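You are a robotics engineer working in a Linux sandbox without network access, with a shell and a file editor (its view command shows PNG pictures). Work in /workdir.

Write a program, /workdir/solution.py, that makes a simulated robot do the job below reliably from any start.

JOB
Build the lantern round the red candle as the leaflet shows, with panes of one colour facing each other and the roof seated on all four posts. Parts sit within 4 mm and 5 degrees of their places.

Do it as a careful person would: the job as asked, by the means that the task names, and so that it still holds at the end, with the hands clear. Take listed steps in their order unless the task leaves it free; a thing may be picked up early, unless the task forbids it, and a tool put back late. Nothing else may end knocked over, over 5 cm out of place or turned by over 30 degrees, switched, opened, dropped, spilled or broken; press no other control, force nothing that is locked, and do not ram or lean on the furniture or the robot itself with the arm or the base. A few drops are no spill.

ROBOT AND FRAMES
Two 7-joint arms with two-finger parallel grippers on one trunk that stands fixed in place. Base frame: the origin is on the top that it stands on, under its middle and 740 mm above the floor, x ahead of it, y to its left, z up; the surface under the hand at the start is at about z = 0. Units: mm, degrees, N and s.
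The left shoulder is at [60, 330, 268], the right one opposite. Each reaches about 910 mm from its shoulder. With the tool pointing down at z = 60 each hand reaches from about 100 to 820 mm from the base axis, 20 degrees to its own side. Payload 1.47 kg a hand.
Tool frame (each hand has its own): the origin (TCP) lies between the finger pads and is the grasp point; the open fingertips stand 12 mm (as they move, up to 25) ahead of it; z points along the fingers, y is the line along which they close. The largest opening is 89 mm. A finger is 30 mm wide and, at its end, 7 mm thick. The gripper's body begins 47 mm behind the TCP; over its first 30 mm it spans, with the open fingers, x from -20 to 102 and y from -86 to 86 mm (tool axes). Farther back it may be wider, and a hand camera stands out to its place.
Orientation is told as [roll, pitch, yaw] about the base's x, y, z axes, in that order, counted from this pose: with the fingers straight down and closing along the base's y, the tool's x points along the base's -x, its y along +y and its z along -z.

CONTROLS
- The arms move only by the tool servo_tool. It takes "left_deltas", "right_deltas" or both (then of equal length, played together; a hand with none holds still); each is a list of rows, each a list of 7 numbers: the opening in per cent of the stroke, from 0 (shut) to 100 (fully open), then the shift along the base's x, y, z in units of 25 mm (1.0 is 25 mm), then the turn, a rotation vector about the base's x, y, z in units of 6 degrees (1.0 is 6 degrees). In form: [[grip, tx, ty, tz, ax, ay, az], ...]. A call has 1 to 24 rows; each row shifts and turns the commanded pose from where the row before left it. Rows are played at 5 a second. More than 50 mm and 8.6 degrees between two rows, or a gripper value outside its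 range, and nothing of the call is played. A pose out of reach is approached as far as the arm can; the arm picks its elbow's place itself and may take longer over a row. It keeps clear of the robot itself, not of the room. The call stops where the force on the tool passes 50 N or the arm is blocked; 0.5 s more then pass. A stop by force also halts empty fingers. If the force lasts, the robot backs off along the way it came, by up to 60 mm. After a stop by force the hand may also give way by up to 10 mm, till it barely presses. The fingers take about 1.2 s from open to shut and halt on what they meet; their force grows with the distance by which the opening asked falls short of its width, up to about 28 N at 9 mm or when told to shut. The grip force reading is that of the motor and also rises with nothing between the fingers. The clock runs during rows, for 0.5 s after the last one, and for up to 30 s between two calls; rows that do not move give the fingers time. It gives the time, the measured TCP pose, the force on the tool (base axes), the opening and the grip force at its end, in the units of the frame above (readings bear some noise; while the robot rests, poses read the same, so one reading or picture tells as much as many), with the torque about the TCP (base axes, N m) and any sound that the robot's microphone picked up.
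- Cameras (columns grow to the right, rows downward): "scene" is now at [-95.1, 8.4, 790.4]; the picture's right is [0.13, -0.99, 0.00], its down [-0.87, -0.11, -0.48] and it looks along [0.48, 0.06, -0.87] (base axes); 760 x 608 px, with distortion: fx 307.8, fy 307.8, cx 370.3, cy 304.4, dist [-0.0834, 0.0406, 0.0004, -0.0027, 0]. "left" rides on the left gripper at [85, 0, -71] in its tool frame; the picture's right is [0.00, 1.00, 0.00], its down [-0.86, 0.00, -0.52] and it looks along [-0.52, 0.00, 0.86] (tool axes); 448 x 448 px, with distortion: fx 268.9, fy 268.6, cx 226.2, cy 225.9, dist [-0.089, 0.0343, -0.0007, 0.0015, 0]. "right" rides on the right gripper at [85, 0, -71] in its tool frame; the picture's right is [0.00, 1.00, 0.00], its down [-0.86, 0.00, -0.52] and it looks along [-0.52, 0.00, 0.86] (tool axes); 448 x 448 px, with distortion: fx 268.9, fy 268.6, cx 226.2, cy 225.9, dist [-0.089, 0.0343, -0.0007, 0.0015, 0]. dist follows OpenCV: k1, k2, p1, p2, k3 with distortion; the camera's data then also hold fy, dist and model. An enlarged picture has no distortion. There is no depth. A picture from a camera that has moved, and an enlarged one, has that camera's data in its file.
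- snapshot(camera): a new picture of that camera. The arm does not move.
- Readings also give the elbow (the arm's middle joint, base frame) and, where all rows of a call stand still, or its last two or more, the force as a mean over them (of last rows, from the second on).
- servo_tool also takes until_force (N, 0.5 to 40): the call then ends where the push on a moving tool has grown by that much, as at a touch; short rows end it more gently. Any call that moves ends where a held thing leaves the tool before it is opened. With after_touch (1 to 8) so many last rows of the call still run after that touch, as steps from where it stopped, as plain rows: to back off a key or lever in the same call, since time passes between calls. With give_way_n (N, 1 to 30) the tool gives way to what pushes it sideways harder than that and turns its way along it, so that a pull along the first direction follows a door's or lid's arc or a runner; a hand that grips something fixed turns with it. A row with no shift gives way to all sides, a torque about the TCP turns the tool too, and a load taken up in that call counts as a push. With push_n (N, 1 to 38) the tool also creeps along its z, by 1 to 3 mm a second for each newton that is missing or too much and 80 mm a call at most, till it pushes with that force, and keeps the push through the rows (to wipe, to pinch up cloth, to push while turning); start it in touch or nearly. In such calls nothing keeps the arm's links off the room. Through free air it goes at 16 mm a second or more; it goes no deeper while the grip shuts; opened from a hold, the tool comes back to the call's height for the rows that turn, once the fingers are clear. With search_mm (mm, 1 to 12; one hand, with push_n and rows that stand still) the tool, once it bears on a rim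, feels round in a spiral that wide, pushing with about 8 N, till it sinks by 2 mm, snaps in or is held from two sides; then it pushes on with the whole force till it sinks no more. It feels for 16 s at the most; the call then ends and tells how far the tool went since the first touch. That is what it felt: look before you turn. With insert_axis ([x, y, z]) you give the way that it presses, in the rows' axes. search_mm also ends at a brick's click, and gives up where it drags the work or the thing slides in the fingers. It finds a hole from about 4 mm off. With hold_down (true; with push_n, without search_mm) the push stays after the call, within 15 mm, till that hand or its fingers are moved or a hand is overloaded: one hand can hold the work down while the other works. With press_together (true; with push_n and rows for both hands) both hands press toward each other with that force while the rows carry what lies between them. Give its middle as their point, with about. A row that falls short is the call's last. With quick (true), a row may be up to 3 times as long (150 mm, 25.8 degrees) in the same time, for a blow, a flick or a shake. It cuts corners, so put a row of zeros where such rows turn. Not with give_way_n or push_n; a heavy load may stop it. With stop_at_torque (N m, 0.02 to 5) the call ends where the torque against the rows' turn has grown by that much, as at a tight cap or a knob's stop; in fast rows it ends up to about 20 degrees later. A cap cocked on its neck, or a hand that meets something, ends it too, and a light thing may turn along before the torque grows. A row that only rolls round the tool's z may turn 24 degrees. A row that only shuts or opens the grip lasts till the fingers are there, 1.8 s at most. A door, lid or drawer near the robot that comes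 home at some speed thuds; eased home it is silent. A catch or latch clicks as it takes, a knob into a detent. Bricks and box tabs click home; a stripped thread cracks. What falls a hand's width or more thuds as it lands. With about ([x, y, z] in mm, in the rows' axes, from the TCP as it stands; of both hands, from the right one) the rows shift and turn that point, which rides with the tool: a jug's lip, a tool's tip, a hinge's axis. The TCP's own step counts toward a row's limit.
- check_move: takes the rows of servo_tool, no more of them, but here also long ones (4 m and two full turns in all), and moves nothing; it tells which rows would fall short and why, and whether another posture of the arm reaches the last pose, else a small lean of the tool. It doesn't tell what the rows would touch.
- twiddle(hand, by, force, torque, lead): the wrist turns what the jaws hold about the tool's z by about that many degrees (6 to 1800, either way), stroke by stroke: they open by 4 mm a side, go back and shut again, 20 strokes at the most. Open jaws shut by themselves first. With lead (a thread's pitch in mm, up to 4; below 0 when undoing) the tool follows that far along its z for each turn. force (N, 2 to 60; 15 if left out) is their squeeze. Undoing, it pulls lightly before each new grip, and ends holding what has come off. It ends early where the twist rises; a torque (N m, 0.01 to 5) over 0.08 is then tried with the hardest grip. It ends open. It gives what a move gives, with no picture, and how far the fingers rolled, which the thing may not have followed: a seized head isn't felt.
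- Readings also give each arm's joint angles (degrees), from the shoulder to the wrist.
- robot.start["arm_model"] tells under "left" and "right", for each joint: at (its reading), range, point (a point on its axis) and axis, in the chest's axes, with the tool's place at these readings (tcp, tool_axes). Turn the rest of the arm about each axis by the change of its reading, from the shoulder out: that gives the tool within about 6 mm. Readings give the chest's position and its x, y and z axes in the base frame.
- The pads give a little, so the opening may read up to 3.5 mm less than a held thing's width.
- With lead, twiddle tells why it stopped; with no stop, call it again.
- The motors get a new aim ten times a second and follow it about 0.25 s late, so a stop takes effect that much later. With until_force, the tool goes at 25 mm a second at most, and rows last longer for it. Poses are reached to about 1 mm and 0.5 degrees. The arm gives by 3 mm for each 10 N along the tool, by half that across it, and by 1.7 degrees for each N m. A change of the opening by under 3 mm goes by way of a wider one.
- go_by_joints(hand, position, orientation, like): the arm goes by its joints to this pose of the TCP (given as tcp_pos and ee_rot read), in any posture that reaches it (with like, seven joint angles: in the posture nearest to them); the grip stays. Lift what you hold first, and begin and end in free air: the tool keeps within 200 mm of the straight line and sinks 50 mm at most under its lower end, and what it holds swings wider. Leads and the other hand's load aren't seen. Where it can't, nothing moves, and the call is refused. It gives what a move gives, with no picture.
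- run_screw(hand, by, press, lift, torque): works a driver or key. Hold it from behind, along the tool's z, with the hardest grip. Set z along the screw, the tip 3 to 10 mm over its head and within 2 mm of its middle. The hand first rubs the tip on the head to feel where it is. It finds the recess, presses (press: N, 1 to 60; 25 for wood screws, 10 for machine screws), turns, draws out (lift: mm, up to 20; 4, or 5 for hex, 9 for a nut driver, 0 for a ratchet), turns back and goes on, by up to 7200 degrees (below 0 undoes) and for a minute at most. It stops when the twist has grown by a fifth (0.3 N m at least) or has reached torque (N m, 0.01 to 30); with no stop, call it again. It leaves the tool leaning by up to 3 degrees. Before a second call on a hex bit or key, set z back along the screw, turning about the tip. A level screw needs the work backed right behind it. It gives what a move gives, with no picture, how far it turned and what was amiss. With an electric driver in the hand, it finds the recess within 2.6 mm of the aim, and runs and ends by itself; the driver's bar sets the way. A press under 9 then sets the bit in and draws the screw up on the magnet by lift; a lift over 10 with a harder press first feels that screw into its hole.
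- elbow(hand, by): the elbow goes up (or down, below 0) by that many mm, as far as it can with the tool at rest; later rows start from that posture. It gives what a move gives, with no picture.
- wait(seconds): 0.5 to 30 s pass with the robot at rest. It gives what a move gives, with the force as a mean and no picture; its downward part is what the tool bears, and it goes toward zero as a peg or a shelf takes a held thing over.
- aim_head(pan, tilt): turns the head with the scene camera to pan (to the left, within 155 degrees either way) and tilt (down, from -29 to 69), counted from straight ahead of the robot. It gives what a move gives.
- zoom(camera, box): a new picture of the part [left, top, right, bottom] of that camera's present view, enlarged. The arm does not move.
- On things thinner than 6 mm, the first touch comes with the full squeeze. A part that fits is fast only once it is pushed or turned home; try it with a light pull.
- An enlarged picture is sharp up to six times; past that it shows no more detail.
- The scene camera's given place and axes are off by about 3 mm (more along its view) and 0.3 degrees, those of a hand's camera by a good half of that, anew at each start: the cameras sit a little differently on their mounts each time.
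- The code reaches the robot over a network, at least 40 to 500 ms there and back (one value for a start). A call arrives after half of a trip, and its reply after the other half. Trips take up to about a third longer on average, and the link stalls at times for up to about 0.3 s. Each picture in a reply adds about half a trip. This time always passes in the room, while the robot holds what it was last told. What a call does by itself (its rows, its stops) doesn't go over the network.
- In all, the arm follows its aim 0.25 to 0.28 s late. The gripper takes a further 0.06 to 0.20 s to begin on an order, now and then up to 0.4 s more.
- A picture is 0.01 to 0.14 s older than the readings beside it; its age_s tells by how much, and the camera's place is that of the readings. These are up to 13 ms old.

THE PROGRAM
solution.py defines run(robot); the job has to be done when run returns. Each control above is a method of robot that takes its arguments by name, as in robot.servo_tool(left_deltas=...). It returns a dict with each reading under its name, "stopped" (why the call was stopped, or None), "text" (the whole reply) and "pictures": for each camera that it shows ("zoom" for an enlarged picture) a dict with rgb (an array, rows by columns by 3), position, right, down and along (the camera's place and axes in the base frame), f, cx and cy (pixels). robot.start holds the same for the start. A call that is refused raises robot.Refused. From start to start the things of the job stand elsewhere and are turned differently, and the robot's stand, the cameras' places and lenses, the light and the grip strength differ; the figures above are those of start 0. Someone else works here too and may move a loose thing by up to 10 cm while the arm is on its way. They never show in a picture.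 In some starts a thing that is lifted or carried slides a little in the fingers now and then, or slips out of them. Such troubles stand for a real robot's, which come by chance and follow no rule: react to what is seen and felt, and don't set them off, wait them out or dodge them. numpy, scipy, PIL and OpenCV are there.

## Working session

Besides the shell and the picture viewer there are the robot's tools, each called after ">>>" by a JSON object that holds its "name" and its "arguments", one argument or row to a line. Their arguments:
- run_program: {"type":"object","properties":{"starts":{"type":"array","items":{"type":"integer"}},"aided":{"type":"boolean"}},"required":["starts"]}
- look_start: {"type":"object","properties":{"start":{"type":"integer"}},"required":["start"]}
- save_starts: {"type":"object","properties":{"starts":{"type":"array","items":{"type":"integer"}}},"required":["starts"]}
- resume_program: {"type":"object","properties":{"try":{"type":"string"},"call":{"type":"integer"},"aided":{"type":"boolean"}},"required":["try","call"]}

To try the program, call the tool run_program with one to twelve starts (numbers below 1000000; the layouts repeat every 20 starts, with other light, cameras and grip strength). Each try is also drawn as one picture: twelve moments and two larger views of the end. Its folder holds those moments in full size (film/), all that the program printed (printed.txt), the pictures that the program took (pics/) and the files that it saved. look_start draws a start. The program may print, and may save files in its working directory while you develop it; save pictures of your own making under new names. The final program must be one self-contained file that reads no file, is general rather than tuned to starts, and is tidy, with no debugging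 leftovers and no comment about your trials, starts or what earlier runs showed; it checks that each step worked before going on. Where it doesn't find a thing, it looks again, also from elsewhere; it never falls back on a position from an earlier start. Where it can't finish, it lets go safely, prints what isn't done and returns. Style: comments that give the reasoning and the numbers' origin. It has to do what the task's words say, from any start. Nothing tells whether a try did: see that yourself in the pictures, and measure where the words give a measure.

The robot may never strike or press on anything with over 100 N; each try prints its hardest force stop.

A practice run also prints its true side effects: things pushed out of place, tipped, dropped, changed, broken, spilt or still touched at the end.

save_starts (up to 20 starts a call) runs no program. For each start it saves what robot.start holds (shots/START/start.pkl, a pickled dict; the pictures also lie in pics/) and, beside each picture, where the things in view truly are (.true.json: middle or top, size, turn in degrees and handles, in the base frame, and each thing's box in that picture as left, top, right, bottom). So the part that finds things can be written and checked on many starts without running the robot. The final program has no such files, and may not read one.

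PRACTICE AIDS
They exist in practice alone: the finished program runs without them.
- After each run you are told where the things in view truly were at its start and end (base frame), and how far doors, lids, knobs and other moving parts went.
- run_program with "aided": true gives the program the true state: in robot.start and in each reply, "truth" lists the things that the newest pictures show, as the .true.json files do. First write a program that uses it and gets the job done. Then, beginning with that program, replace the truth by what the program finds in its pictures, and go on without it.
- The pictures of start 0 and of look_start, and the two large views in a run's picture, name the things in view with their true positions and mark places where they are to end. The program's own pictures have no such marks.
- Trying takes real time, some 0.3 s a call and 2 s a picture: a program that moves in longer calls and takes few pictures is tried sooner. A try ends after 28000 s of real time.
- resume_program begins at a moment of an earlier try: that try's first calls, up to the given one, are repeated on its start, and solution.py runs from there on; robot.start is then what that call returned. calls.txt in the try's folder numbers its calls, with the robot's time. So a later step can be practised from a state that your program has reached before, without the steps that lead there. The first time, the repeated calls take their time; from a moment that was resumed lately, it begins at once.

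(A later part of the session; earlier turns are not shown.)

```bash
cd /workdir; cat src/60_build.py
```

```text
# ----------------------------------------------------------------------------------------------
# The job.
# ----------------------------------------------------------------------------------------------

# A way to take a part: the hand's pose in the part's frame, the opening before, the width between
# the pads, and how much less it is liked than the best.
Grip = namedtuple("Grip", "hand opening width cost")


def top_grips(depth, opening, width, turns, leans, rise=0.0, aside=0.0, cost=0):
    """With the TCP `depth` below the top. A leaning hand turns about the middle of its pads."""
    return [Grip(pose([aside, 0, rise * abs(lean) - depth - 14], yaw) @ turn(Y, lean) @ pose(14 * Z),
                 opening, width, cost)
            for yaw in range(0, 360, turns) for lean in {*leans, *(-n for n in leans)}]


def side_grips(yaws, holds, out, opening, width):
    """At (distance from the top, angle to the part's length). The other hand has most room for
    the top if the angle is square and the camera is toward the other end."""
    return [Grip(pose(-down * Z, yaw) @ turn(Y, -angle) @ pose(out * Z, camera), opening, width,
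                 4 * abs(angle - 90) + camera / 2)
            for yaw in yaws for down, angle in holds for camera in (0, 180)]


# Each grip is as deep as the things around it allow; a pane that leans on another leaves no more
# than a strip for the fingertips. A part that lies is taken from the side and handed to the other
# hand; a flat pane by its edges, with the fingertips on the table.
TOP_GRIPS = {CANDLE: top_grips(8, 74, 50, 30, (0, 15, 30, 50)),
             POST: top_grips(16, 38, 18, 90, (0, 15, 30)),
             PANE: top_grips(6, 22, 3, 180, (0, 15, 30))
             + [grip for aside in (0, -20, 20)
                for grip in top_grips(-9, 17, 3, 180, (0, 15), 0.15, aside, 250 + 2 * abs(aside))],
             ROOF: top_grips(-0.5, 52, 28, 30, (0, 12, 22), rise=0.26)}
SIDE_GRIPS = {CANDLE: side_grips(range(0, 360, 15), [(52, 90)], 4, 74, 50),
              POST: side_grips((0, 90, 180, 270), [(down, angle) for down in (80, 100, 120, 140)
                                                   for angle in (70, 90, 110)], 18, 34, 18),
              PANE: side_grips((90, 270), [(78, 90), (100, 90), (78, 70), (100, 70), (78, 110),
                                           (60, 45), (40, 25), (35, 0)], 8, STROKE, PANE_WIDTH)
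              + side_grips((0, 180), [(85, 90), (105, 90)], 38, 18, 3),
              ROOF: []}
PINCHES = top_grips(-14.5, 36, 18, 90, (0, 15), rise=0.26)     # a post's top, above the panes

HOVER = 85.0             # from this far back along the fingers, the hand takes its first close look

# How a part is put in: the height of the rim that it has to pass, an offset at which it is sure to
# land on that rim, and its play to either side.
Entry = namedtuple("Entry", "rim aside play")
ENTRIES = {CANDLE: Entry(FOOT_TOP, 9 * X, (0.9, 0.9)), POST: Entry(FOOT_TOP, 12 * X, (0.7, 0.7)),
           PANE: Entry(POST_TOP, -5 * Y, (1.4, 0.6)), ROOF: Entry(POST_TOP, 7 * X, (1.2, 1.2))}


def squared(shape, hold):
    """A part's pose in the hand once the pads have closed: they centre it between them and lay
    their faces on it, but leave it as it was along them."""
    across = unit(hold[1, :3] * [1, 1, 0])
    T = swing(hold[:3, :3] @ (across.round() if shape in RACKS else across), Y) @ hold
    if shape is CANDLE:
        T = nearest_alike(T, np.eye(4), shape.period)
    return shifted(T, -Y * T[1, 3])


def is_sideways(hold):
    return bool(tilt_of(hold) > 60)


def meeting(giver, hold):
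    """The pose of a hand that offers a part. It leans as much as the other will have to."""
    return pose([310, 40 * giver.sign, 380], -90 * giver.sign) @ turn(Y, -tilt_of(hold) / 2) \
        @ pose(yaw=180 * (hold[0, 2] < 0))


class Search:
    """Where a hole may be, given the touches that missed it. Offsets are along the hole's sides;
    `play` is the room to either side."""

    def __init__(self, play, doubt):
        self.play = np.array(play, float)
        self.grid = np.moveaxis(np.mgrid[-4:4.01:0.1, -4:4.01:0.1], 0, -1)
        # Sightings are good to half a millimetre as a rule, now and then to one or two.
        self.belief = sum(share / s ** 2 * np.exp(-0.5 * (norm(self.grid) / s / doubt) ** 2)
                          for share, s in ((0.7, 0.45), (0.3, 1.2)))

    def goes_in(self, offset, blur):
        return (0.5 + 0.5 * np.tanh((self.play - abs(self.grid - offset)) / blur)).prod(-1)

    def missed(self, offset):
        self.belief *= 1 - 0.9 * self.goes_in(offset, 0.2)

    def best(self):
        kernel = self.goes_in(np.zeros(2), 0.45)
        chance = cv2.filter2D(self.belief, -1, kernel, borderType=cv2.BORDER_CONSTANT)
        return self.grid.reshape(-1, 2)[chance.argmax()]


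class Builder(Bench):
    def __init__(self, robot):
        super().__init__(robot)
        self.surveyed = False
        self.colours = {}                  # key of a placed pane -> its colour
        self.lost = {}                     # a part that has got away -> near where it did
        self.fumbled = []                  # poses of the hand at which a grip failed
        self.tries = 0                     # to pass on the part with its present grip
        self.vain_searches = 0

    # -- what comes next

    def next_part(self):
        return next((key[0] for key in PLACES if key not in self.placed), None)

    def next_colour(self):
        return "amber" if list(self.colours.values()).count("amber") < 2 else "frosted"

    def targets(self, shape):
        """The places that the next part may go to, as (key, pose), in all the turns that fit."""
        keys = [key for key in PLACES if key[0] is shape and key not in self.placed]
        if shape is PANE:
            keys = [(PANE, (side + 2) % 4) for (_, side), colour in self.colours.items()
                    if colour == self.next_colour()] or keys
        period = {CANDLE: 30, POST: 360}.get(shape, shape.period)
        return [(key, self.place(key) @ pose(yaw=yaw))
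                for key in keys for yaw in range(0, 360, period)]

    def note_placed(self, key):
        self.lost.pop(key[0], None)
        self.where.pop(key[0], None)
        if key[0] is PANE:
            self.colours[key] = self.next_colour()
        self.placed[key] = PLACES[key]

    # -- taking

    def plan(self, shape, source):
        """How to take a part: such that it can go straight into the lantern; else such that it can
        be handed over; else anyhow, to put it down somewhere handier."""
        obstacles, targets = self.obstacles(but=source), self.targets(shape)
        sources = [source]
        if shape in RACKS and tilt_of(source) > 10:        # either end of these may be the top
            sources.append(flipped(shape, source))

        def to_lantern(arm, grip):
            return [T @ grip.hand for _, T in targets if arm.calibrated and tilt_of(grip.hand) < 35]

        def to_partner(arm, grip):
            return [meeting(arm, inv(grip.hand))] * (arm.partner.calibrated and is_sideways(grip.hand))

        def to_table(arm, _):
            return [pose([300, 150 * arm.sign, 350], yaw) for yaw in (0, 120, 240)]

        # What it will cost the other arm to put in a part that is handed to it.
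        relay = {arm: min([1500] + [cost for grip in TOP_GRIPS[shape] if tilt_of(grip.hand) < 1
                                    for goal in to_lantern(arm.partner, grip) for cost in
                                    map(arm.partner.strain, arm.partner.windings(goal))])
                 for arm in self.arms}
        for grips, onward in ((TOP_GRIPS[shape], to_lantern), (SIDE_GRIPS[shape], to_partner),
                              (TOP_GRIPS[shape] + SIDE_GRIPS[shape], to_table)):
            ways = []
            for arm, T, grip in itertools.product(self.arms, sources, grips):
                hand, hover = T @ grip.hand, T @ grip.hand @ pose(HOVER * Z)
                picks = self.stops_at(arm, hand, grip.opening, obstacles)
                if not picks or np.inf in (self.crowding(hover, grip.opening, obstacles),
                                           self.crowding(hand, grip.width, obstacles)):
                    continue
                cost = grip.cost + 25 * (arm not in self.busy) + relay[arm] * (onward is to_partner) \
                    + sum(600 for other in self.fumbled if norm(unstep(inv(other) @ hand)) < 7)
                height = CLEAR + norm(apply(inv(grip.hand), -LENGTH[shape] * Z))
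                drops = [drop for goal in onward(arm, grip)
                         for drop in self.stops_at(arm, goal, grip.opening, obstacles)]
                ways += [Way(cost + a + b + 0.15 * abs(drop.yaw - pick.yaw), arm,
                             [(Stop(hover, pick.yaw), self.cruise(arm)), (pick, 0), (drop, height)],
                             (T, grip))
                         for (a, pick), (b, drop) in itertools.product(picks, drops)]
            way, _ = self.choose(ways)
            if way:
                return way
        raise OutOfReach(shape)

    def grasp(self, arm, shape, source, grip, stop, height, sight):
        """Grips the part at `source`, coming along the fingers. `sight` looks at it from where the
        hand is, and betters a guess of its pose."""
        def hand_at(back):
            return nearest_alike(part, source, shape.period) @ grip.hand @ pose(back * Z)

        part = source
        stops = arm.route((Stop(hand_at(HOVER), stop.yaw), height))
        if stops is None:
            raise Trouble(f"the {arm.side} arm finds no way to the {NAMES[shape]}")
        self.fumbled.append(hand_at(0))    # till it has worked
        arm.opening = grip.opening
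        self.go(arm, stops)
        part = sight(arm, part)
        arm.move(hand_at(48), stride=4, until_force=5)
        part = sight(arm, part)
        if grip.opening - grip.width < 10:
            # A flat pane leaves the open fingers 2 mm a side; one that lands on it stops 3 mm high.
            for aside in (0, 1.8, -1.8, 0):
                beside = pose(aside * Y)
                arm.move(hand_at(14) @ beside, stride=SLOW)
                arm.shift_to(at(hand_at(9) @ beside), stride=2)
                if not arm.feel_to(at(hand_at(0) @ beside), stride=1.5) or arm.lowest() < 1.3:
                    break
        elif arm.feel_to(at(hand_at(7)), force=4, stride=4):
            raise Trouble(f"the fingers met something on the way to the {NAMES[shape]}")
        else:
            arm.feel_to(at(hand_at(0)), stride=2)
        arm.grip(0)
        if not max(grip.width - 3.5, 1.2) < arm.width < grip.width + 1.5:
            width = arm.width
            arm.grip(grip.opening)
            raise Trouble(f"the fingers closed to {width} mm, not on the {NAMES[shape]}")
        self.fumbled, self.tries = [], 0
        arm.shape, arm.held_width, arm.free_width = shape, arm.width, grip.opening
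        arm.hold = squared(shape, inv(arm.pose) @ part)

    def take(self, shape, source, sight):
        way = self.plan(shape, source)
        self.grasp(way.arm, shape, *way.note, *way.legs[0], sight)
        self.where.pop(shape, None)
        if RACKS.get(shape) in self.where:
            self.stock[shape] = [slot for slot in self.stock[shape]
                                 if not same_place(self.in_rack(shape, slot), source)]
        self.lift(way.arm)

    def lift(self, arm):
        """Lifts the held part clear of its block. One that fell back into it may be wedged, and
        bring the block along; then it is put back and rocked loose."""
        shape, start = arm.shape, arm.here().pose
        for angle in (4, 8, 12):
            arm.shift_to(at(start) + 32 * Z, stride=5)
            # A post or a pane weighs under 0.8 N; one end of a block adds over 1.5 N.
            if shape not in RACKS or arm.weigh() < 1.6:
                return
            arm.move(start, start @ turn(Y, angle), start @ turn(Y, -angle), start, stride=3)
        self.let_go(arm)
        self.lost[shape] = at(start)
        raise Trouble(f"the {NAMES[shape]} is stuck")

    def sight_loose(self, arm, shape, guess, blockers):
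        """A close look at a part in any pose. A post's grooves are read if its top shows."""
        if shape is POST and guess[:3, 2] @ arm.pose[:3, 2] > 0.8:
            seen = self.sight_post(arm, guess, 2, blockers)
        else:
            found = fit(shape, guess, [arm.look(around(shape, guess, 10))],
                        (1.5, 1.5, 1.5, 0.7, 0.7, 0.7), blockers)
            seen = found.pose if found.support > 0.4 else None
        if seen is None:
            raise Moved(shape)
        return seen

    def fetch_loose(self, shape):
        """Takes a part that isn't in a block, unless it has dropped right into its place."""
        def sight(arm, T):
            return self.sight_loose(arm, shape, T, opaque(self.things(but=source)))

        source = self.locate(shape)
        if shape not in RACKS and stands(shape, source):
            return self.take(shape, source, lambda arm, _: self.refresh(arm, shape, 5))
        if shape is POST and tilt_of(source) < 20:
            source = self.where[POST] = sight(self.watch(source, source[2, 3] + 100, 45), source)
        for key, T in self.targets(shape):
            off = unstep(inv(T) @ (source if shape is POST else nearest_alike(source, T, shape.period)))
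            if max(norm(off[:3]), norm(off[3:])) < 3:
                return self.note_placed(key)
        return self.take(shape, source, sight)

    def drag(self, shape):
        """Draws a part that lies too close to other things toward bare table, under the shut
        fingertips."""
        source = self.where[shape]
        body, obstacles = shape.placed(source)[0], self.obstacles(but=source)
        nearest = KDTree(obstacles[:, :2])

        def merit(shift):
            dots = np.vstack([body.dots() + shift * share for share in (0.3, 0.6, 1)])
            room = np.minimum(nearest.query(dots[:, :2])[0], self.far - dots[:, 0]).clip(None, 45)
            # Down a pane that leans, the fingertips would only slide.
            return room.mean() - 2 * abs(shift @ source[:3, 1]) * (shape is PANE)

        shift = max((apply(pose(yaw=yaw), 70 * X) for yaw in range(0, 360, 15)), key=merit)
        tips = at(body.frame) + Z * (body.half.min() + 3) + 3 * unit(shift)
        hands = [pose(tips, yaw) @ turn(Y, lean) @ pose(tip_length(0) * Z)
                 for yaw in range(0, 360, 15) for lean in (0, -20, 20) if is_sideways(source)]
        way, stops = self.choose([
            Way(cost, arm, [(Stop(shifted(hand, 20 * Z), stop.yaw), self.cruise(arm)),
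                            (Stop(shifted(hand, shift), stop.yaw), 0)], None)
            for arm in self.arms for hand in hands
            if self.crowding(shifted(hand, shift), 0, obstacles) < np.inf
            for cost, stop in self.stops_at(arm, hand, 0, obstacles)])
        self.lost[shape] = at(body.frame)
< truncated lines 289-437 >
...(at(place) - arm.tip()) * [1, 1, 0]
        arm.move(shifted(arm.pose, 7 * Z), shifted(arm.pose, across + 7 * Z), stride=SLOW)

    def check_hold(self, arm, felt=False):
        """Measures how the part sits in the fingers now. Gives the pictures."""
        shape, part = arm.shape, arm.part()
        end = -LENGTH[shape]
        spots = {POST: [([-22, -18, 12], [22, 18, -35]), ([-25, -25, end + 35], [25, 25, end - 15])],
                 PANE: [([-52, -9, 6], [52, 9, -25]), ([-50, -9, end + 30], [-32, 9, end - 12])]}
        facing = nearest_alike(part, arm.pose, 90)
        views = [arm.look(apply(facing, Box.between(*spot).corners()))
                 for spot in spots.get(shape, []) if felt] or [arm.look(around(shape, part, 10))]
        # A part can slide and swing between the pads, but hardly across them. Its height may be
        # known by touch, unless it is wide and touched with one corner.
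        axes = abs(arm.hold[:3, :3].T)
        spread = np.r_[axes @ [1.5, 0.8, 1.0], axes @ [0.5, 1.5, {ROOF: 3, CANDLE: 0}.get(shape, 0.3)]]
        if felt and shape in (CANDLE, POST):
            spread[2] = 0.1
        best = Fit(part, 0.5, 0, None)     # the right pose gets 0.65 or more, most others under 0.5
        for angle in sorted(range(-24, 25, 4), key=abs):
            for along in (0, -4, 4):
                found = fit(shape, arm.pose @ step([along, 0, 0, 0, angle, 0]) @ arm.hold, views, spread)
                if found.support > best.support + 0.05:
                    best = found
            if best.support > 0.65:
                break
        arm.hold = inv(arm.pose) @ best.pose
        return views

    def align(self, arm, goal):
        """Turns the hand till the part is turned as `goal`, and there."""
        for _ in range(4):
            if norm(unstep(inv(arm.part()) @ goal)[3:]) < 0.4:
                break
            arm.move(goal @ inv(arm.hold), stride=SLOW)

    def enter(self, arm, tip, hole, doubt, forces=(2.5, 8), depth=4.0):
        """Gets the point `tip` of the held part `depth` mm into the hole at the pose `hole`. The
        arm scatters as much as the fit has play. A firmer push gets a near miss over the edge;
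        else the part is lifted and tried again, where the misses so far point to."""
        search = Search(ENTRIES[arm.shape].play, doubt)

        def hand_for(offset, z):
            return at(arm.pose) + apply(hole, [*offset, z]) - apply(arm.part(), tip)

        for _ in range(round(5 * doubt)):
            offset = search.best()
            arm.shift_to(hand_for(offset, 2.5), stride=3)
            for force in forces:
                arm.feel_to(hand_for(offset, -depth - 0.3 * force), force=force, stride=1)
                reached = apply(inv(hole) @ arm.part(), tip)
                if reached[2] < 1 - depth:
                    return True
                if reached[2] > 2:
                    return False
            search.missed(reached[:2])
            arm.shift_to(arm.aim + Z * 3, stride=3)
        return False

    def thread(self, arm, key, doubt):
        """Starts the candle, a post or the roof into its place. Gives that place, or None."""
        shape, goal = arm.shape, self.place(key)
        if shape is ROOF:
            middle = np.mean([at(self.placed[POST, corner]) for corner in range(4)], 0)
            goal = goal @ pose(middle * [1, 1, 0])
        goal = nearest_alike(goal, arm.part(), shape.period)
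        hole = at_height(goal, ENTRIES[shape].rim)
        self.align(arm, shifted(hole, Z * (LENGTH[shape] + 7)))
        return goal if self.enter(arm, -LENGTH[shape] * Z, hole, doubt) else None

    def thread_pane(self, arm, key, doubt):
        """Gets both lower corners of the held pane into their grooves. It is held aslant, so that
        one corner enters first; that post then gives way, which makes room for the other. Gives
        the pose at which to let go: lower down, a pane that is held a millimetre off would lever
        its posts apart."""
        ends = [apply(self.measure_post(arm, key[1]), GROOVE_FLOOR * X),
                apply(self.measure_post(arm, key[1] + 1), GROOVE_FLOOR * Y)]
        if (ends[1] - ends[0]) @ arm.part()[:3, 0] < 0:
            ends.reverse()
        along = ends[1] - ends[0]
        yaw = np.degrees(np.arctan2(along[1], along[0]))
        holes = [pose([*end[:2], POST_TOP], yaw) @ pose(x * X) for end, x in zip(ends, (1.6, -1.8))]
        tips = [np.array([x * PANE_WIDTH / 2, 0, -PANE_HEIGHT]) for x in (-1, 1)]
        self.align(arm, holes[0] @ pose(7 * Z) @ turn(Y, -5) @ pose(-tips[0]))
        # A firm push on one corner would twist the pane in the fingers.
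        if not all(self.enter(arm, tip, hole, doubt, forces=(1.8,)) for tip, hole in zip(tips, holes)):
            return None
        goal = pose((ends[0] + ends[1]) / 2, yaw)
        self.align(arm, at_height(goal, POST_TOP - 12 + PANE_HEIGHT))
        return at_height(goal, FOOT_TOP + 23 + PANE_HEIGHT)

    def set_down(self, arm, goal):
        """Lowers a part that has entered its place to the goal. False if it sticks."""
        def hand_for(z):
            return at(arm.pose) + apply(goal, Z * (z - LENGTH[arm.shape])) - arm.tip()

        for force in (4, 7, 10):
            if arm.pose[2, 3] > hand_for(12)[2]:
                arm.feel_to(hand_for(8), force=force + 1, stride=4)
            arm.feel_to(hand_for(-2 - 0.3 * force), force=force, stride=1)
            high = arm.pose[2, 3] - hand_for(0)[2]
            if high < 2:
                return True
            arm.shift_to(hand_for(high + 2), stride=2)
        return False

    def pat(self, arm, place):
        """Presses a pane home with the shut fingertips. True if they meet it where they should."""
        arm.grip(0)
        for force in (2.5, 8):
            tip = apply(arm.pose, -tip_length(0) * Z)
            goal = at(arm.pose) + [*(at(place) - tip)[:2], place[2, 3] - arm.lowest()]
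            if force < 5:
                arm.shift_to(goal + 28 * Z, stride=SLOW)
            arm.feel_to(goal - 5 * Z, force=force, stride=1.5)
            high = arm.lowest() - place[2, 3]
            if high < 2:
                break
        arm.shift_to(arm.aim + 20 * Z, stride=SLOW)
        arm.opening = 60
        arm.shift_to(arm.aim + 55 * Z)
        return abs(high) < 2.5

    def is_seated(self, arm, key):
        """Checks a part that has been let go in its place."""
        shape, place = key[0], self.place(key)
        if shape is PANE:
            seated = self.pat(arm, place)
            for corner in (key[1], key[1] + 1):
                self.measure_post(arm, corner)
            return seated
        blockers = self.built(but=key) + FOOT.placed(self.foot, -0.5)
        found = fit(shape, place, [arm.look(around(shape, place, 8))],
                    (1, 1, 1, 0.5, 0.5, shape is not CANDLE), blockers)
        if shape is POST:
            seen = self.sight_post(arm, found.pose, 1)
            if seen is not None and abs(yaw_of(inv(place) @ seen)) > 20:
                return False
        return found.support > 0.5 and norm(at(found.pose) - at(place)) < 3.5

    def leans(self, key):
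        """An upright post is seen within 1.3 mm of its place; the roof's sockets allow 1.5."""
        return key in self.placed and apart(self.placed[key], PLACES[key]) > 1.7

    def straighten(self, key):
        """A pane that is a tight fit can lever a post outward. Taken by its top, above the panes,
        and set upright, the post gives way at its lower end instead."""
        top = upright(self.foot @ self.placed[key])
        obstacles = self.obstacles(but=top)
        way, stops = self.choose([
            Way(cost + 25 * (arm not in self.busy) + 0.15 * abs(stop.yaw - arm.yaw), arm,
                [(Stop(shifted(stop.pose, 50 * Z), stop.yaw), self.cruise(arm)), (stop, 0)], grip)
            for arm in self.arms if arm.calibrated for grip in PINCHES
            for cost, stop in self.stops_at(arm, top @ grip.hand, grip.opening, obstacles)])
        if way is None:
            return
        arm, grip = way.arm, way.note
        arm.opening = grip.opening
        self.go(arm, stops[:-1])
        self.refresh(arm, FOOT)
        top = upright(self.measure_post(arm, key[1]))
        if self.leans(key) and not arm.feel_to(at(top @ grip.hand), stride=3):
            arm.grip(0)
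            arm.feel_to(at(self.place(key) @ grip.hand), force=8, stride=0.6)
            arm.grip(grip.opening)
            arm.draw_back(50)
            self.measure_post(arm, key[1])

    def install(self, arm, key):
        """Puts the part that the hand holds over its place into the lantern."""
        shape = arm.shape
        self.refresh(arm, FOOT, views=self.check_hold(arm))
        for doubt in (1, 1.3, 1.8, 2.4):
            self.feel_rim(arm, self.place(key))
            self.refresh(arm, FOOT, 2, self.check_hold(arm, felt=True))
            goal = (self.thread_pane if shape is PANE else self.thread)(arm, key, doubt)
            if goal is not None and self.set_down(arm, goal):
                break
            arm.shift_to(at(arm.pose) + Z * (ENTRIES[shape].rim + 20 - arm.lowest()), stride=SLOW)
        else:
            raise Trouble(f"the {NAMES[shape]} doesn't go into its place")
        self.let_go(arm)
        self.lost[shape] = at(self.place(key))
        if not self.is_seated(arm, key):
            raise Trouble(f"the {NAMES[shape]} doesn't sit as it should")
        self.note_placed(key)

    def pass_on(self, arm):
        """Takes the held part a step on: into the lantern if this hand can, else toward a hand
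        or a grip that can."""
        self.locate(FOOT)
        # A third try with the same grip would fare no better than the first two.
        self.tries += 1
        if self.tries <= 2 and is_sideways(arm.hold) and self.hand_over(arm):
            return None
        direct = self.tries <= 2 and arm.calibrated and tilt_of(arm.hold) < 40 and arm.held_width < 60
        key = self.carry(arm, [(0, T, key) for key, T in self.targets(arm.shape) if direct])
        return self.install(arm, key) if key else self.stow(arm)

    # -- the whole job

    def survey(self):
        self.locate(FOOT)
        kit = (POST_RACK, PANE_RACK, CANDLE, ROOF)
        for shape in kit:
            if shape not in self.where:
                self.recognise(shape, self.overview, self.scene)
        for shape in kit:
            if shape not in self.lost:
                self.locate(shape)
        for arm in self.arms[::-1]:
            if not arm.calibrated:
                self.calibrate(arm)
        if not any(arm.calibrated for arm in self.arms):
            raise Trouble("no hand can get a good look at the foot")
        self.surveyed = True

    def inspect(self):
        """Measures the four posts, for the roof has to meet them all."""
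        arm = self.watch(self.locate(FOOT), 270, 10, yaws=yaw_of(self.foot) + np.arange(0, 360, 90))
        self.refresh(arm, FOOT)
        for corner in range(4):
            self.measure_post(arm, corner)

    def holder(self):
        return next((arm for arm in self.arms if arm.shape), None)

    def advance(self):
        """Does the next step."""
        if not self.surveyed:
            self.survey()
        elif self.holder():
            self.pass_on(self.holder())
        else:
            if self.next_part() is ROOF and ROOF not in self.lost:
                self.inspect()
            for key in PLACES:
                if key[0] is POST and self.leans(key):
                    self.straighten(key)
            self.fetch(self.next_part())

    def back_off(self):
        """Out of whatever the hands are in: back along the fingers, and up. Beside a shoulder or
        the mast there may be no way on; then the hand edges toward the open table as it can."""
        for arm in sorted(self.busy, key=lambda arm: bool(arm.shape)):
            if not arm.shape and tilt_of(arm.pose) > 5:
                with suppress(Trouble):
                    arm.draw_back(50)
            for _ in range(6):
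                if arm.pose[2, 3] < self.cruise(arm):
                    top = Stop(at_height(arm.here().pose, self.cruise(arm)), arm.yaw)
                    arm.play(rows_between(arm.here(), top, arm.opening, 10))
                if self.way_aside(arm):
                    break
                outward = 40 * unit(([330, 150 * arm.sign, 0] - at(arm.pose)) * [1, 1, 0])
                for angle in sorted(range(-100, 101, 25), key=abs):
                    goal = shifted(arm.pose, apply(pose(yaw=angle), outward))
                    if arm.reaches([Stop(goal, arm.yaw)]):
                        arm.feel_to(at(goal), stride=4)
                        break

    def attempt(self, action, *arguments):
        """Runs a step; what goes wrong in it is noted for the next. True if nothing did."""
        try:
            action(*arguments)
            return True
        except (Trouble, Slipped, self.robot.Refused) as trouble:
            print(f"Trouble: {trouble}.")
            if isinstance(trouble, Slipped):
                self.lost[trouble.shape] = trouble.place
            elif isinstance(trouble, OutOfReach):
                self.vain_searches += 1
            elif isinstance(trouble, Missing):
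                self.vain_searches += 1
                if trouble.shape in LENGTH:
                    self.lost[trouble.shape] = at(self.where.get(trouble.shape, self.foot))
            elif isinstance(trouble, Moved):
                shape = trouble.shape
                if shape in LENGTH and shape in self.where and \
                        (shape in RACKS or not stands(shape, self.where[shape])):
                    self.lost[shape] = at(self.where.pop(shape))
                else:
                    self.stale.add(shape)
            return False

    def build(self):
        # A part takes two steps, or some six if it has to be picked up again and handed over.
        steps = most = 0
        while self.next_part() and steps < 16 and self.vain_searches < 3:
            if not self.attempt(self.advance):
                self.attempt(self.back_off)
            steps = 0 if len(self.placed) > most else steps + 1
            most = max(most, len(self.placed))

    def finish(self):
        """Leaves the hands empty and out of the way, and tells what isn't done."""
        if self.holder() and not self.attempt(self.stow, self.holder()) and self.holder():
            self.attempt(self.holder().touch_down, 0)
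            self.attempt(self.let_go, self.holder())
        self.attempt(self.back_off)
        for arm in list(self.busy):
            self.attempt(self.park, arm)
        missing = [NAMES[key[0]] for key in PLACES if key not in self.placed]
        print("Not in place: " + ", ".join(missing) + "." if missing else "The lantern is built.")


def run(robot):
    builder = Builder(robot)
    try:
        builder.build()
    finally:
        builder.finish()
```

```bash
cd /workdir; sed -n 286,440p src/60_build.py
```

```text
            if self.crowding(shifted(hand, shift), 0, obstacles) < np.inf
            for cost, stop in self.stops_at(arm, hand, 0, obstacles)])
        self.lost[shape] = at(body.frame)
        if way is None:
            raise OutOfReach(shape)
        arm = way.arm
        arm.opening = 0
        self.go(arm, stops[:-1])
        if not arm.feel_to(at(arm.pose) - 32 * Z, force=2, stride=1.7):
            raise Moved(shape)
        end = Stop(shifted(arm.here().pose, shift), arm.yaw)
        arm.play(rows_between(arm.here(), end, 0, 3), push_n=6)
        arm.draw_back(55)

    def fetch_post(self):
        """Takes a post from its block. False if there is none."""
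        self.locate(POST_RACK)
        for slot in sorted(range(4), key=lambda slot: slot not in self.stock[POST]):
            arm = self.watch(self.in_rack(POST, slot), 260, 45)
            self.refresh(arm, POST_RACK, 5)
            source = self.sight_post(arm, self.in_rack(POST, slot), 2)
            if source is not None:
                break
        else:
            return False

        def sight(arm, _):
            seen = self.sight_post(arm, source, 2.5)
            if seen is None or abs(wrap(yaw_of(seen) - yaw_of(source))) > 20:
                raise Moved(POST_RACK)
            return upright(seen)

        self.take(POST, upright(source), sight)
        return True

    def fetch_pane(self):
        """Takes a pane of the colour that is due from its block. False if there is none."""
        rack = self.locate(PANE_RACK)
        arm = self.watch(rack, 200, 15, yaws=yaw_of(rack) + np.array([-90, 90]))
        self.refresh(arm, PANE_RACK, 5)
        colours = self.read_panes(arm)
        self.stock[PANE] = list(colours)
        slot = next((slot for slot in colours if colours[slot] == self.next_colour()), None)
        if slot is not None:
            self.take(PANE, self.in_rack(PANE, slot),
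                      lambda arm, _: self.refresh(arm, PANE_RACK) @ SLOTS[PANE][slot])
        return slot is not None

    def fetch(self, shape):
        """Takes the next part, from wherever it is."""
        if shape in self.lost:
            self.where.pop(shape, None)
            self.stale.discard(shape)
            # Once the amber panes are in, any other is frosted.
            amber = shape is PANE and self.next_colour() == "amber"
            found = self.find_stray(shape, self.lost.pop(shape), "amber" if amber else None)
            if found is None:
                self.vain_searches += 1
                raise Trouble(f"the {NAMES[shape]} is nowhere to be seen")
            self.where[shape] = found
        if shape in self.where or shape not in RACKS:
            with suppress(OutOfReach):
                return self.fetch_loose(shape)
        # Where a stray part can't be taken, taking the others first may make room.
        for _ in range(2 * (shape in RACKS)):
            if self.fetch_post() if shape is POST else self.fetch_pane():
                return None
            # A block that was pushed along its length still shows most edges where they were.
            self.stale.add(RACKS[shape])
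        if shape in self.where:
            return self.drag(shape)
        self.lost[shape] = at(self.where[RACKS[shape]])
        raise Trouble(f"no fitting {NAMES[shape]} is to be made out in its block")

    # -- passing on

    def carry(self, arm, targets):
        """Carries the held part over one of the targets (cost, pose, note) that the arm can reach.
        Gives its note, or None."""
        obstacles = self.obstacles()
        way, stops = self.choose([
            Way(extra + cost + 0.15 * abs(stop.yaw - arm.yaw), arm, [(stop, self.cruise(arm))], note)
            for extra, T, note in targets
            for cost, stop in self.stops_at(arm, T @ inv(arm.hold), arm.free_width, obstacles)])
        if way is None:
            return None
        self.go(arm, stops[:-1] if stops[-1].pose[2, 3] < self.cruise(arm) else stops)
        return way.note

    def hand_over(self, giver):
        """The other hand takes a part that is held from the side by its top. False if it can't."""
        taker, shape = giver.partner, giver.shape
        if not self.carry(giver, [(0, meeting(giver, giver.hold) @ giver.hold, True)]):
            return False
        self.check_hold(giver)
        part = giver.part()
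        obstacles = np.vstack([box.moved(giver.pose).dots() for box in hand_boxes(giver.width)])
        way, _ = self.choose([
            Way(grip.cost + cost + 0.15 * abs(stop.yaw - taker.yaw), taker, [(stop, 460)], grip)
            for grip in TOP_GRIPS[shape] if tilt_of(grip.hand) < 1
            for cost, stop in self.stops_at(taker, part @ grip.hand, grip.opening, obstacles)],
            together=True)
        if way is None:
            return False
        self.grasp(taker, shape, part, way.note, *way.legs[0],
                   lambda arm, T: self.sight_loose(arm, shape, T, []))
        self.let_go(giver)
        self.park(giver)
        return True

    def stow(self, arm):
        """Puts the held part on a free spot of the table. One that can't stand there is lowered,
        as flat as the hand allows, till it touches, and then lies."""
        shape = arm.shape
        lies = shape is PANE or is_sideways(arm.hold)
        attitudes = [(0, np.eye(4))]
        if lies:
            leaning = [turn(axis, lean) @ arm.hold for axis in (X, Y) for lean in range(-45, 46, 15)]
            attitudes = [(5 * abs(90 - tilt_of(T)), shifted(T, -at(T))) for T in leaning
                         if abs(90 - tilt_of(T)) < 55]
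        rests = [(a + b, pose(at(spot), yaw) @ T) for a, spot in self.free_spots(shape)
                 for b, T in sorted(attitudes, key=lambda r: r[0])[:3] for yaw in range(0, 360, 30)]
        rests = [(cost, shifted(T, Z * (8 * lies - shape.corners(T)[:, 2].min()))) for cost, T in rests]
        rest = self.carry(arm, [(cost, T, T) for cost, T in rests])
        if rest is None:
            raise Trouble(f"the {arm.side} arm finds no place for the {NAMES[shape]}")
        arm.move(shifted(rest, 35 * Z) @ inv(arm.hold))
        self.check_hold(arm)
        self.align(arm, shifted(rest, 22 * Z))
        arm.touch_down(0)
        if lies:
            self.lost[shape] = at(rest)
        else:
            self.where[shape] = standing(shape, arm.part())
        self.let_go(arm)

    def let_go(self, arm):
        arm.grip(arm.free_width)
        arm.draw_back(55)

    # -- putting in

    def feel_rim(self, arm, place):
        """Touches the rim beside its place with the held part, and stops just over the place. The
        camera looks along the part and can't tell well how far it has slid; the touch can."""
        rim, aside, _ = ENTRIES[arm.shape]
        over = at_height(nearest_alike(place, arm.part(), arm.shape.period), rim + LENGTH[arm.shape])
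        arm.move(shifted(over, place[:3, :3] @ aside + 28 * Z) @ inv(arm.hold))
        if not arm.touch_down(rim):
            raise Trouble(f"the {NAMES[arm.shape]} met nothing where it should have")
        arm.hold = inv(arm.pose) @ shifted(arm.part(), Z * (rim - arm.lowest()))
        across = (at(place) - arm.tip()) * [1, 1, 0]
        arm.move(shifted(arm.pose, 7 * Z), shifted(arm.pose, across + 7 * Z), stride=SLOW)

    def check_hold(self, arm, felt=False):
```

```bash
cd /workdir; cat src/40_arm.py
```

```text
# ----------------------------------------------------------------------------------------------
# The arms. A hand's pose is the TCP with the axes that ee_rot tells: for a hand that points down,
# z is up, the fingers close along y and the camera stands out toward -x.
# ----------------------------------------------------------------------------------------------

class Trouble(Exception):
    """A step went wrong; a new look may mend it."""


class Slipped(Exception):
    """The part has left the fingers. Unlike a Trouble, this may never be passed over."""

    def __init__(self, shape, place):
        super().__init__(f"the {NAMES[shape]} has slipped out of the fingers")
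        self.shape, self.place = shape, place


STROKE = 89.0
SHOULDER_HEIGHT = 268.0
WRIST = 247.0                            # from the TCP back to the last bend, by the arm's model
FREE, LOADED, SLOW = 40.0, 24.0, 6.0     # mm a row: empty hand, with a part, close to things

# Where the hand is to be, and its yaw counted on through full turns, which the wrist cares about.
Stop = namedtuple("Stop", "pose yaw")


def tip_length(opening):
    """How far the fingertips stand ahead of the TCP: they come forward as they shut."""
    return 25 - 13 * (opening / STROKE) ** 2


def finger_boxes(opening):
    """The two fingers first, then their thicker roots and the links that carry them."""
    gap, tip = opening / 2, tip_length(opening)
    return [Box.between([-x, side * (gap + near), low], [x, side * (gap + far), high])
            for x, near, far, low, high in ((15.5, 0, 8.5, -tip, 38 - tip),
                                            (16.5, 3, 15, 14 - tip, 42 - tip),
                                            (20, 5, 32, 34 - tip, 50), (20, 5, 44, 47, 80))
            for side in (-1, 1)]


# The gripper's housing and the wrist, the camera on its stalk, the trunk's pedestal and bar, and
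# the room that the arms keep free for the head's mast.
HAND_BODY = [Box.between([-40, -56, 50], [40, 56, 170]), Box.between([-52, -52, 170], [52, 52, 330])]
HAND_CAMERA = Box.between([-103, -18, 47], [-40, 18, 130])
TRUNK = [Box.between([-45, -45, 0], [45, 45, 100]), Box.between([-120, -24, 88], [78, 24, 120])]
MAST = Box.between([-35, -35, 100], [35, 35, 500])


def hand_boxes(opening):
    return [*finger_boxes(opening), *HAND_BODY, HAND_CAMERA]


def hull(hand, opening):
    return apply(hand, np.vstack([box.corners() for box in hand_boxes(opening)]))


def rows_between(start, goal, opening, stride, degrees=8.0, ease=False):
    """servo_tool rows along the straight line between two stops."""
    shift = at(goal.pose) - at(start.pose)
    spin = goal.yaw - start.yaw
    lean = [Rotation.from_matrix((pose(yaw=-s.yaw) @ s.pose)[:3, :3]) for s in (start, goal)]
    tilt = (lean[0].inv() * lean[1]).as_rotvec()
    angle = abs(spin) + np.degrees(norm(tilt))
    count = int(np.ceil(max(norm(shift) / stride, angle / degrees, 1e-3)))
    # Half rows at both ends spare a held part the jerk.
    shares = np.r_[0.5, np.ones(count), 0.5] if ease and count > 1 else np.ones(count)
    marks = np.r_[0, np.cumsum(shares)] / shares.sum()
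    turns = [Rotation.from_euler("z", start.yaw + spin * m, degrees=True) * lean[0]
             * Rotation.from_rotvec(tilt * m) for m in marks]
    # Any turn at all scatters the hand's angles anew, so none is asked where none is needed.
    return [[100 * opening / STROKE, *(shift * share / 25),
             *((b * a.inv()).as_rotvec(degrees=True) / 6 * (angle > 0.02))]
            for share, a, b in zip(np.diff(marks), turns, turns[1:])]


class Arm:
    def __init__(self, robot, side):
        self.robot, self.side = robot, side
        self.sign = 1 if side == "left" else -1
        self.shoulder = np.array([60.0, 330.0 * self.sign, 0.0])      # seen from above
        self.partner = None
        self.opening = STROKE
        self.yaw = 0.0
        self.read(robot.start)
        self.yaw += 360 * round((self.easy_yaw(self.pose) + self.sign * self.joints[6] - self.yaw)
                                / 360)
        self.aim = at(self.pose)           # where the commanded pose is believed to be
        self.shape = self.hold = None      # what the fingers hold, and its pose in the hand
        self.held_width = 0.0              # the opening that reads on it
        self.free_width = STROKE           # and one that lets it go
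        picture = robot.start["pictures"][side]
        self.lens, self.white = Lens(picture), View(picture).white
        self.camera = inv(self.pose) @ self.lens.stated
        self.mount = np.eye(4)
        self.calibrated = False

    def read(self, reply):
        self.pose = pose(reply[self.side + "_tcp_pos"])
        self.pose[:3, :3] = Rotation.from_euler("xyz", reply[self.side + "_ee_rot"],
                                                degrees=True).as_matrix()
        self.yaw += wrap(yaw_of(self.pose) - self.yaw)
        self.width = reply[self.side + "_gripper_width"]
        self.joints = reply[self.side + "_joint angles"]
        self.elbow = np.array(reply[self.side + "_elbow"], float)
        self.force = np.array(reply.get(self.side + "_mean force",
                                        reply[self.side + "_contact_force"]), float)

    def hand(self):
        return [box.moved(self.pose) for box in finger_boxes(self.width + 0.6) + HAND_BODY]

    def limbs(self):
        """Boxes round the column, the shoulder's housing, the upper arm and the forearm."""
        base = pose(self.shoulder, -self.sign * self.joints[0])
        return [Box.between([-65, -65, 0], [65, 65, 200]).moved(base),
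                Box.between([-65, -110, 200], [65, 110, 335]).moved(base),
                Box.along(self.shoulder + SHOULDER_HEIGHT * Z, self.elbow, 70),
                Box.along(self.elbow, apply(self.pose, WRIST * Z), 60)]

    def bearing(self, T):
        """The direction and the distance of a pose from the shoulder."""
        x, y, _ = at(T) - self.shoulder
        return np.degrees(np.arctan2(y, x)), np.hypot(x, y)

    def easy_yaw(self, T):
        """The yaw that leaves the last joint in the middle of its range at this place."""
        return self.bearing(T @ pose(WRIST * Z))[0] + 180 * self.sign

    def stop(self, T, near=None):
        """A stop at the pose, wound up as nearly as can be to the yaw `near` (or the present)."""
        near = self.yaw if near is None else near
        return Stop(T, near + wrap(yaw_of(T) - near))

    def stretch(self, T):
        """From the shoulder to the end of the forearm, which is 76 mm short of the hand's axis.
        By the arm's model the elbow allows 135 to 645 mm."""
        wrist = T @ pose(WRIST * Z)
        return np.hypot(self.bearing(wrist)[1] - 76, wrist[2, 3] - SHOULDER_HEIGHT)

    def elbow_out(self, T):
        """How far to its side the elbow stands. With the hand close by, the upper arm (298 mm; the
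        forearm is 351) leans back, and so outward if the hand is inward."""
        wrist, d = T @ pose(WRIST * Z), self.stretch(T)
        bearing, radius = self.bearing(wrist)
        rise = np.arctan2(wrist[2, 3] - SHOULDER_HEIGHT, radius - 76) \
            + np.arccos(np.clip((298 ** 2 + d ** 2 - 351 ** 2) / (2 * 298 * d), -1, 1))
        return self.sign * (self.shoulder[1] + 298 * np.cos(rise) * np.sin(np.radians(bearing)))

    def windings(self, T):
        """The stops at a pose that the joints may allow; the elbow's swing helps the last one."""
        if tilt_of(T) > 57 or not 130 < self.stretch(T) < 650:
            return []
        easy = self.easy_yaw(T)
        stops = [self.stop(T, easy + full) for full in (-360, 0, 360)]
        return [stop for stop in stops if abs(stop.yaw - easy) < 195]

    def strain(self, stop, coming=None):
        """How awkward a stop is for the wrist and the elbow, coming from a yaw. The arms keep the
        hand's body some 210 mm from the other shoulder, and its camera some 170; between that
        shoulder and the mast a hand can get caught."""
        stretch, (x, y, _) = self.stretch(stop.pose), at(stop.pose)
        body, camera = (self.partner.bearing(stop.pose @ T)[1] for T in (pose(100 * Z), self.camera))
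        return (3 * max(0, abs(stop.yaw - self.easy_yaw(stop.pose)) - 130) + 2 * tilt_of(stop.pose)
                + max(0, stretch - 450) + 3 * max(0, 185 - stretch)
                + 3 * max(0, self.elbow_out(stop.pose) - 440)
                + 6 * max(0, 225 - body, 185 - camera, (60 - x) * (y * self.sign < 0))
                + (0 if coming is None else 0.15 * abs(stop.yaw - coming)))

    def here(self):
        return Stop(shifted(self.pose, self.aim - at(self.pose)), self.yaw)

    def part(self):
        return self.pose @ self.hold

    def lowest(self):
        """The height of the lowest point of the held part, or else of the fingers."""
        points = self.shape.corners(self.part()) if self.shape else self.hand()[0].corners()
        return points[:, 2].min()

    def tip(self):
        """The middle of the held part's lower end."""
        return apply(self.part(), -LENGTH[self.shape] * Z)

    # -- moving

    def lift_elbow(self):
        """Near its shoulder the arm leans back, to whichever side it was last turned: toward a
        wall, maybe. Lifting the elbow brings it back in line with the hand."""
        side = unit(np.cross(Z, apply(self.pose, WRIST * Z) - self.shoulder))
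        if abs((self.elbow - self.shoulder) @ side) > 50:
            with suppress(self.robot.Refused):
                self.read(self.robot.elbow(hand=self.side, by=150))

    def play(self, rows, wary=False, **options):
        """Plays rows; warily, a few at a time with an eye on the elbow. Gives why they were
        stopped, or None."""
        count = 5 if wary else 24
        for first in range(0, len(rows), count):
            some = np.array(rows[first:first + count], float)
            reply = self.robot.servo_tool(**{self.side + "_deltas": some.tolist()}, **options)
            self.yaw += 6 * some[:, 6].sum() * (not reply["stopped"])
            self.read(reply)
            # Each move ends about 0.5 mm off by chance and up to 2 mm off by the way it came; a
            # reading is trusted in part, so that the chance share isn't chased.
            self.aim += 25 * some[:, 1:4].sum(0)
            miss = at(self.pose) - self.aim
            self.aim += miss if reply["stopped"] or norm(miss) > 4 else 0.6 * miss
            if self.shape and (self.width < 0.5 * self.held_width
                               or "left the tool" in (reply["stopped"] or "")):
                shape, self.shape = self.shape, None
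                raise Slipped(shape, at(self.pose))
            if reply["stopped"]:
                return reply["stopped"]
            if wary:
                self.lift_elbow()
        return None

    def move(self, *goals, stride=None, **options):
        """Through poses or stops, where nothing should be in the way."""
        rows, last = [], self.here()
        for goal in goals:
            goal = goal if isinstance(goal, Stop) else self.stop(goal, last.yaw)
            rows += rows_between(last, goal, self.opening,
                                 stride or (LOADED if self.shape else FREE), ease=bool(self.shape))
            last = goal
        stopped = self.play(rows, **options)
        if stopped and "left the tool" in stopped:     # late word of a slip that is known already
            return self.move(*goals, stride=stride, **options)
        if not stopped and norm(at(self.pose) - at(last.pose)) > 8:
            stopped = self.play(rows_between(self.here(), last, self.opening, LOADED, 4))
        if stopped or norm(at(self.pose) - at(last.pose)) > 8:
            raise Trouble(f"the {self.side} arm {'met something' if stopped else 'fell short'}")

    def shift_to(self, position, stride=None):
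        self.move(shifted(self.pose, position - at(self.pose)), stride=stride)

    def draw_back(self, distance, stride=10):
        self.shift_to(self.aim + distance * self.pose[:3, 2], stride)

    def feel_to(self, position, force=3.0, stride=1.2):
        """A straight move that ends at a touch. True if it did. The arm gives 0.3 mm a newton and
        stops 0.25 s late, so rows of 1.2 mm add some 5 N to the force asked for."""
        goal = Stop(shifted(self.pose, position - at(self.pose)), self.yaw)
        return bool(self.play(rows_between(self.here(), goal, self.opening, stride),
                              until_force=force))

    def touch_down(self, height):
        """Straight down, till the held part rests on something, as it should at that height. True
        if it does. A jerk of the arm can feign a touch, so an early one is felt for again."""
        for force in (2.5, 3.5, 5):
            touched = self.feel_to(at(self.pose) - Z * (self.lowest() - height + 13), force, 1.7)
            if not touched or self.lowest() < height + 7:
                break
        return touched

    def grip(self, opening):
        if opening > 0:
            self.shape = None
        self.opening = opening
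        self.play([[100 * opening / STROKE, 0, 0, 0, 0, 0, 0]] * 3)

    def weigh(self):
        self.read(self.robot.wait(seconds=1.5))
        return -self.force[2]

    def reaches(self, stops):
        """Whether the arm can go through the stops, clear of itself and within its joints."""
        for stride, degrees in ((250, 90), (2000, 170)):
            rows = [row for a, b in zip([self.here()] + stops, stops)
                    for row in rows_between(a, b, STROKE, stride, degrees)]
            if len(rows) <= 24:
                break
        try:
            reply = self.robot.check_move(**{self.side + "_deltas": np.array(rows).tolist()})
        except self.robot.Refused:
            return False
        return "fall short" not in reply["text"]

    def crossing(self, start, goal, height, bulge):
        """Stops from `start` up to the height, across, and down to `goal`. The way across swings
        round the shoulder; `bulge` draws it toward that radius."""
        (a0, r0), (a1, r1) = self.bearing(start.pose), self.bearing(goal.pose)
        z0, z1 = (max(height, s.pose[2, 3]) for s in (start, goal))
        stops = [Stop(at_height(start.pose, z0), start.yaw)] if z0 > start.pose[2, 3] + 1 else []
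        legs = max(int(abs(a1 - a0) // 35) + 1, 3 if bulge else 1)
        lean = [unstep(pose(yaw=-s.yaw) @ s.pose)[3:] for s in (start, goal)]
        for m in np.arange(1, legs) / legs:
            radius, yaw = bulge or r0 + (r1 - r0) * m, start.yaw + (goal.yaw - start.yaw) * m
            place = apply(pose(self.shoulder, a0 + (a1 - a0) * m), [radius, 0, z0 + (z1 - z0) * m])
            stops.append(Stop(pose(place, yaw) @ turn(lean[0] + (lean[1] - lean[0]) * m, 1), yaw))
        if z1 > goal.pose[2, 3] + 1:
            stops.append(Stop(at_height(goal.pose, z1), goal.yaw))
        return [self.eased(stop) for stop in stops] + [goal]

    def eased(self, stop):
        """The stop, with the hand leaning toward the shoulder if the arm is at full stretch."""
        lean = np.degrees(np.clip(self.stretch(stop.pose) - 615, 0, 45) / WRIST)
        axis = unit(np.cross(Z, self.shoulder - at(stop.pose)))
        return Stop(pose(at(stop.pose)) @ turn(axis, lean) @ shifted(stop.pose, -at(stop.pose)),
                    stop.yaw)

    def route(self, *legs):
        """The stops of a way through legs (stop, height to cross at) that the arm can go, or
        None."""
        for bulge in (None, 215, 340, 150):
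            stops = [self.here()]
            for goal, height in legs:
                far = apart(stops[-1].pose, goal.pose) > 120
                stops += self.crossing(stops[-1], goal, height, bulge if far else None)
            if self.reaches(stops[1:]):
                return stops[1:]
        return None

    # -- looking

    def look(self, points=None):
        """A picture from the hand's camera, enlarged to the points."""
        self.lens.frame = self.pose @ self.camera @ self.mount
        if points is None:
            picture = self.robot.snapshot(camera=self.side)["pictures"][self.side]
        else:
            box = self.lens.box_round(points)
            picture = self.robot.zoom(camera=self.side, box=box)["pictures"]["zoom"]
        return View(picture, self.mount, [MAST, *self.robot_boxes()], self.white)

    def robot_boxes(self):
        return TRUNK + [box for arm in (self, self.partner) for box in arm.hand() + arm.limbs()]
```

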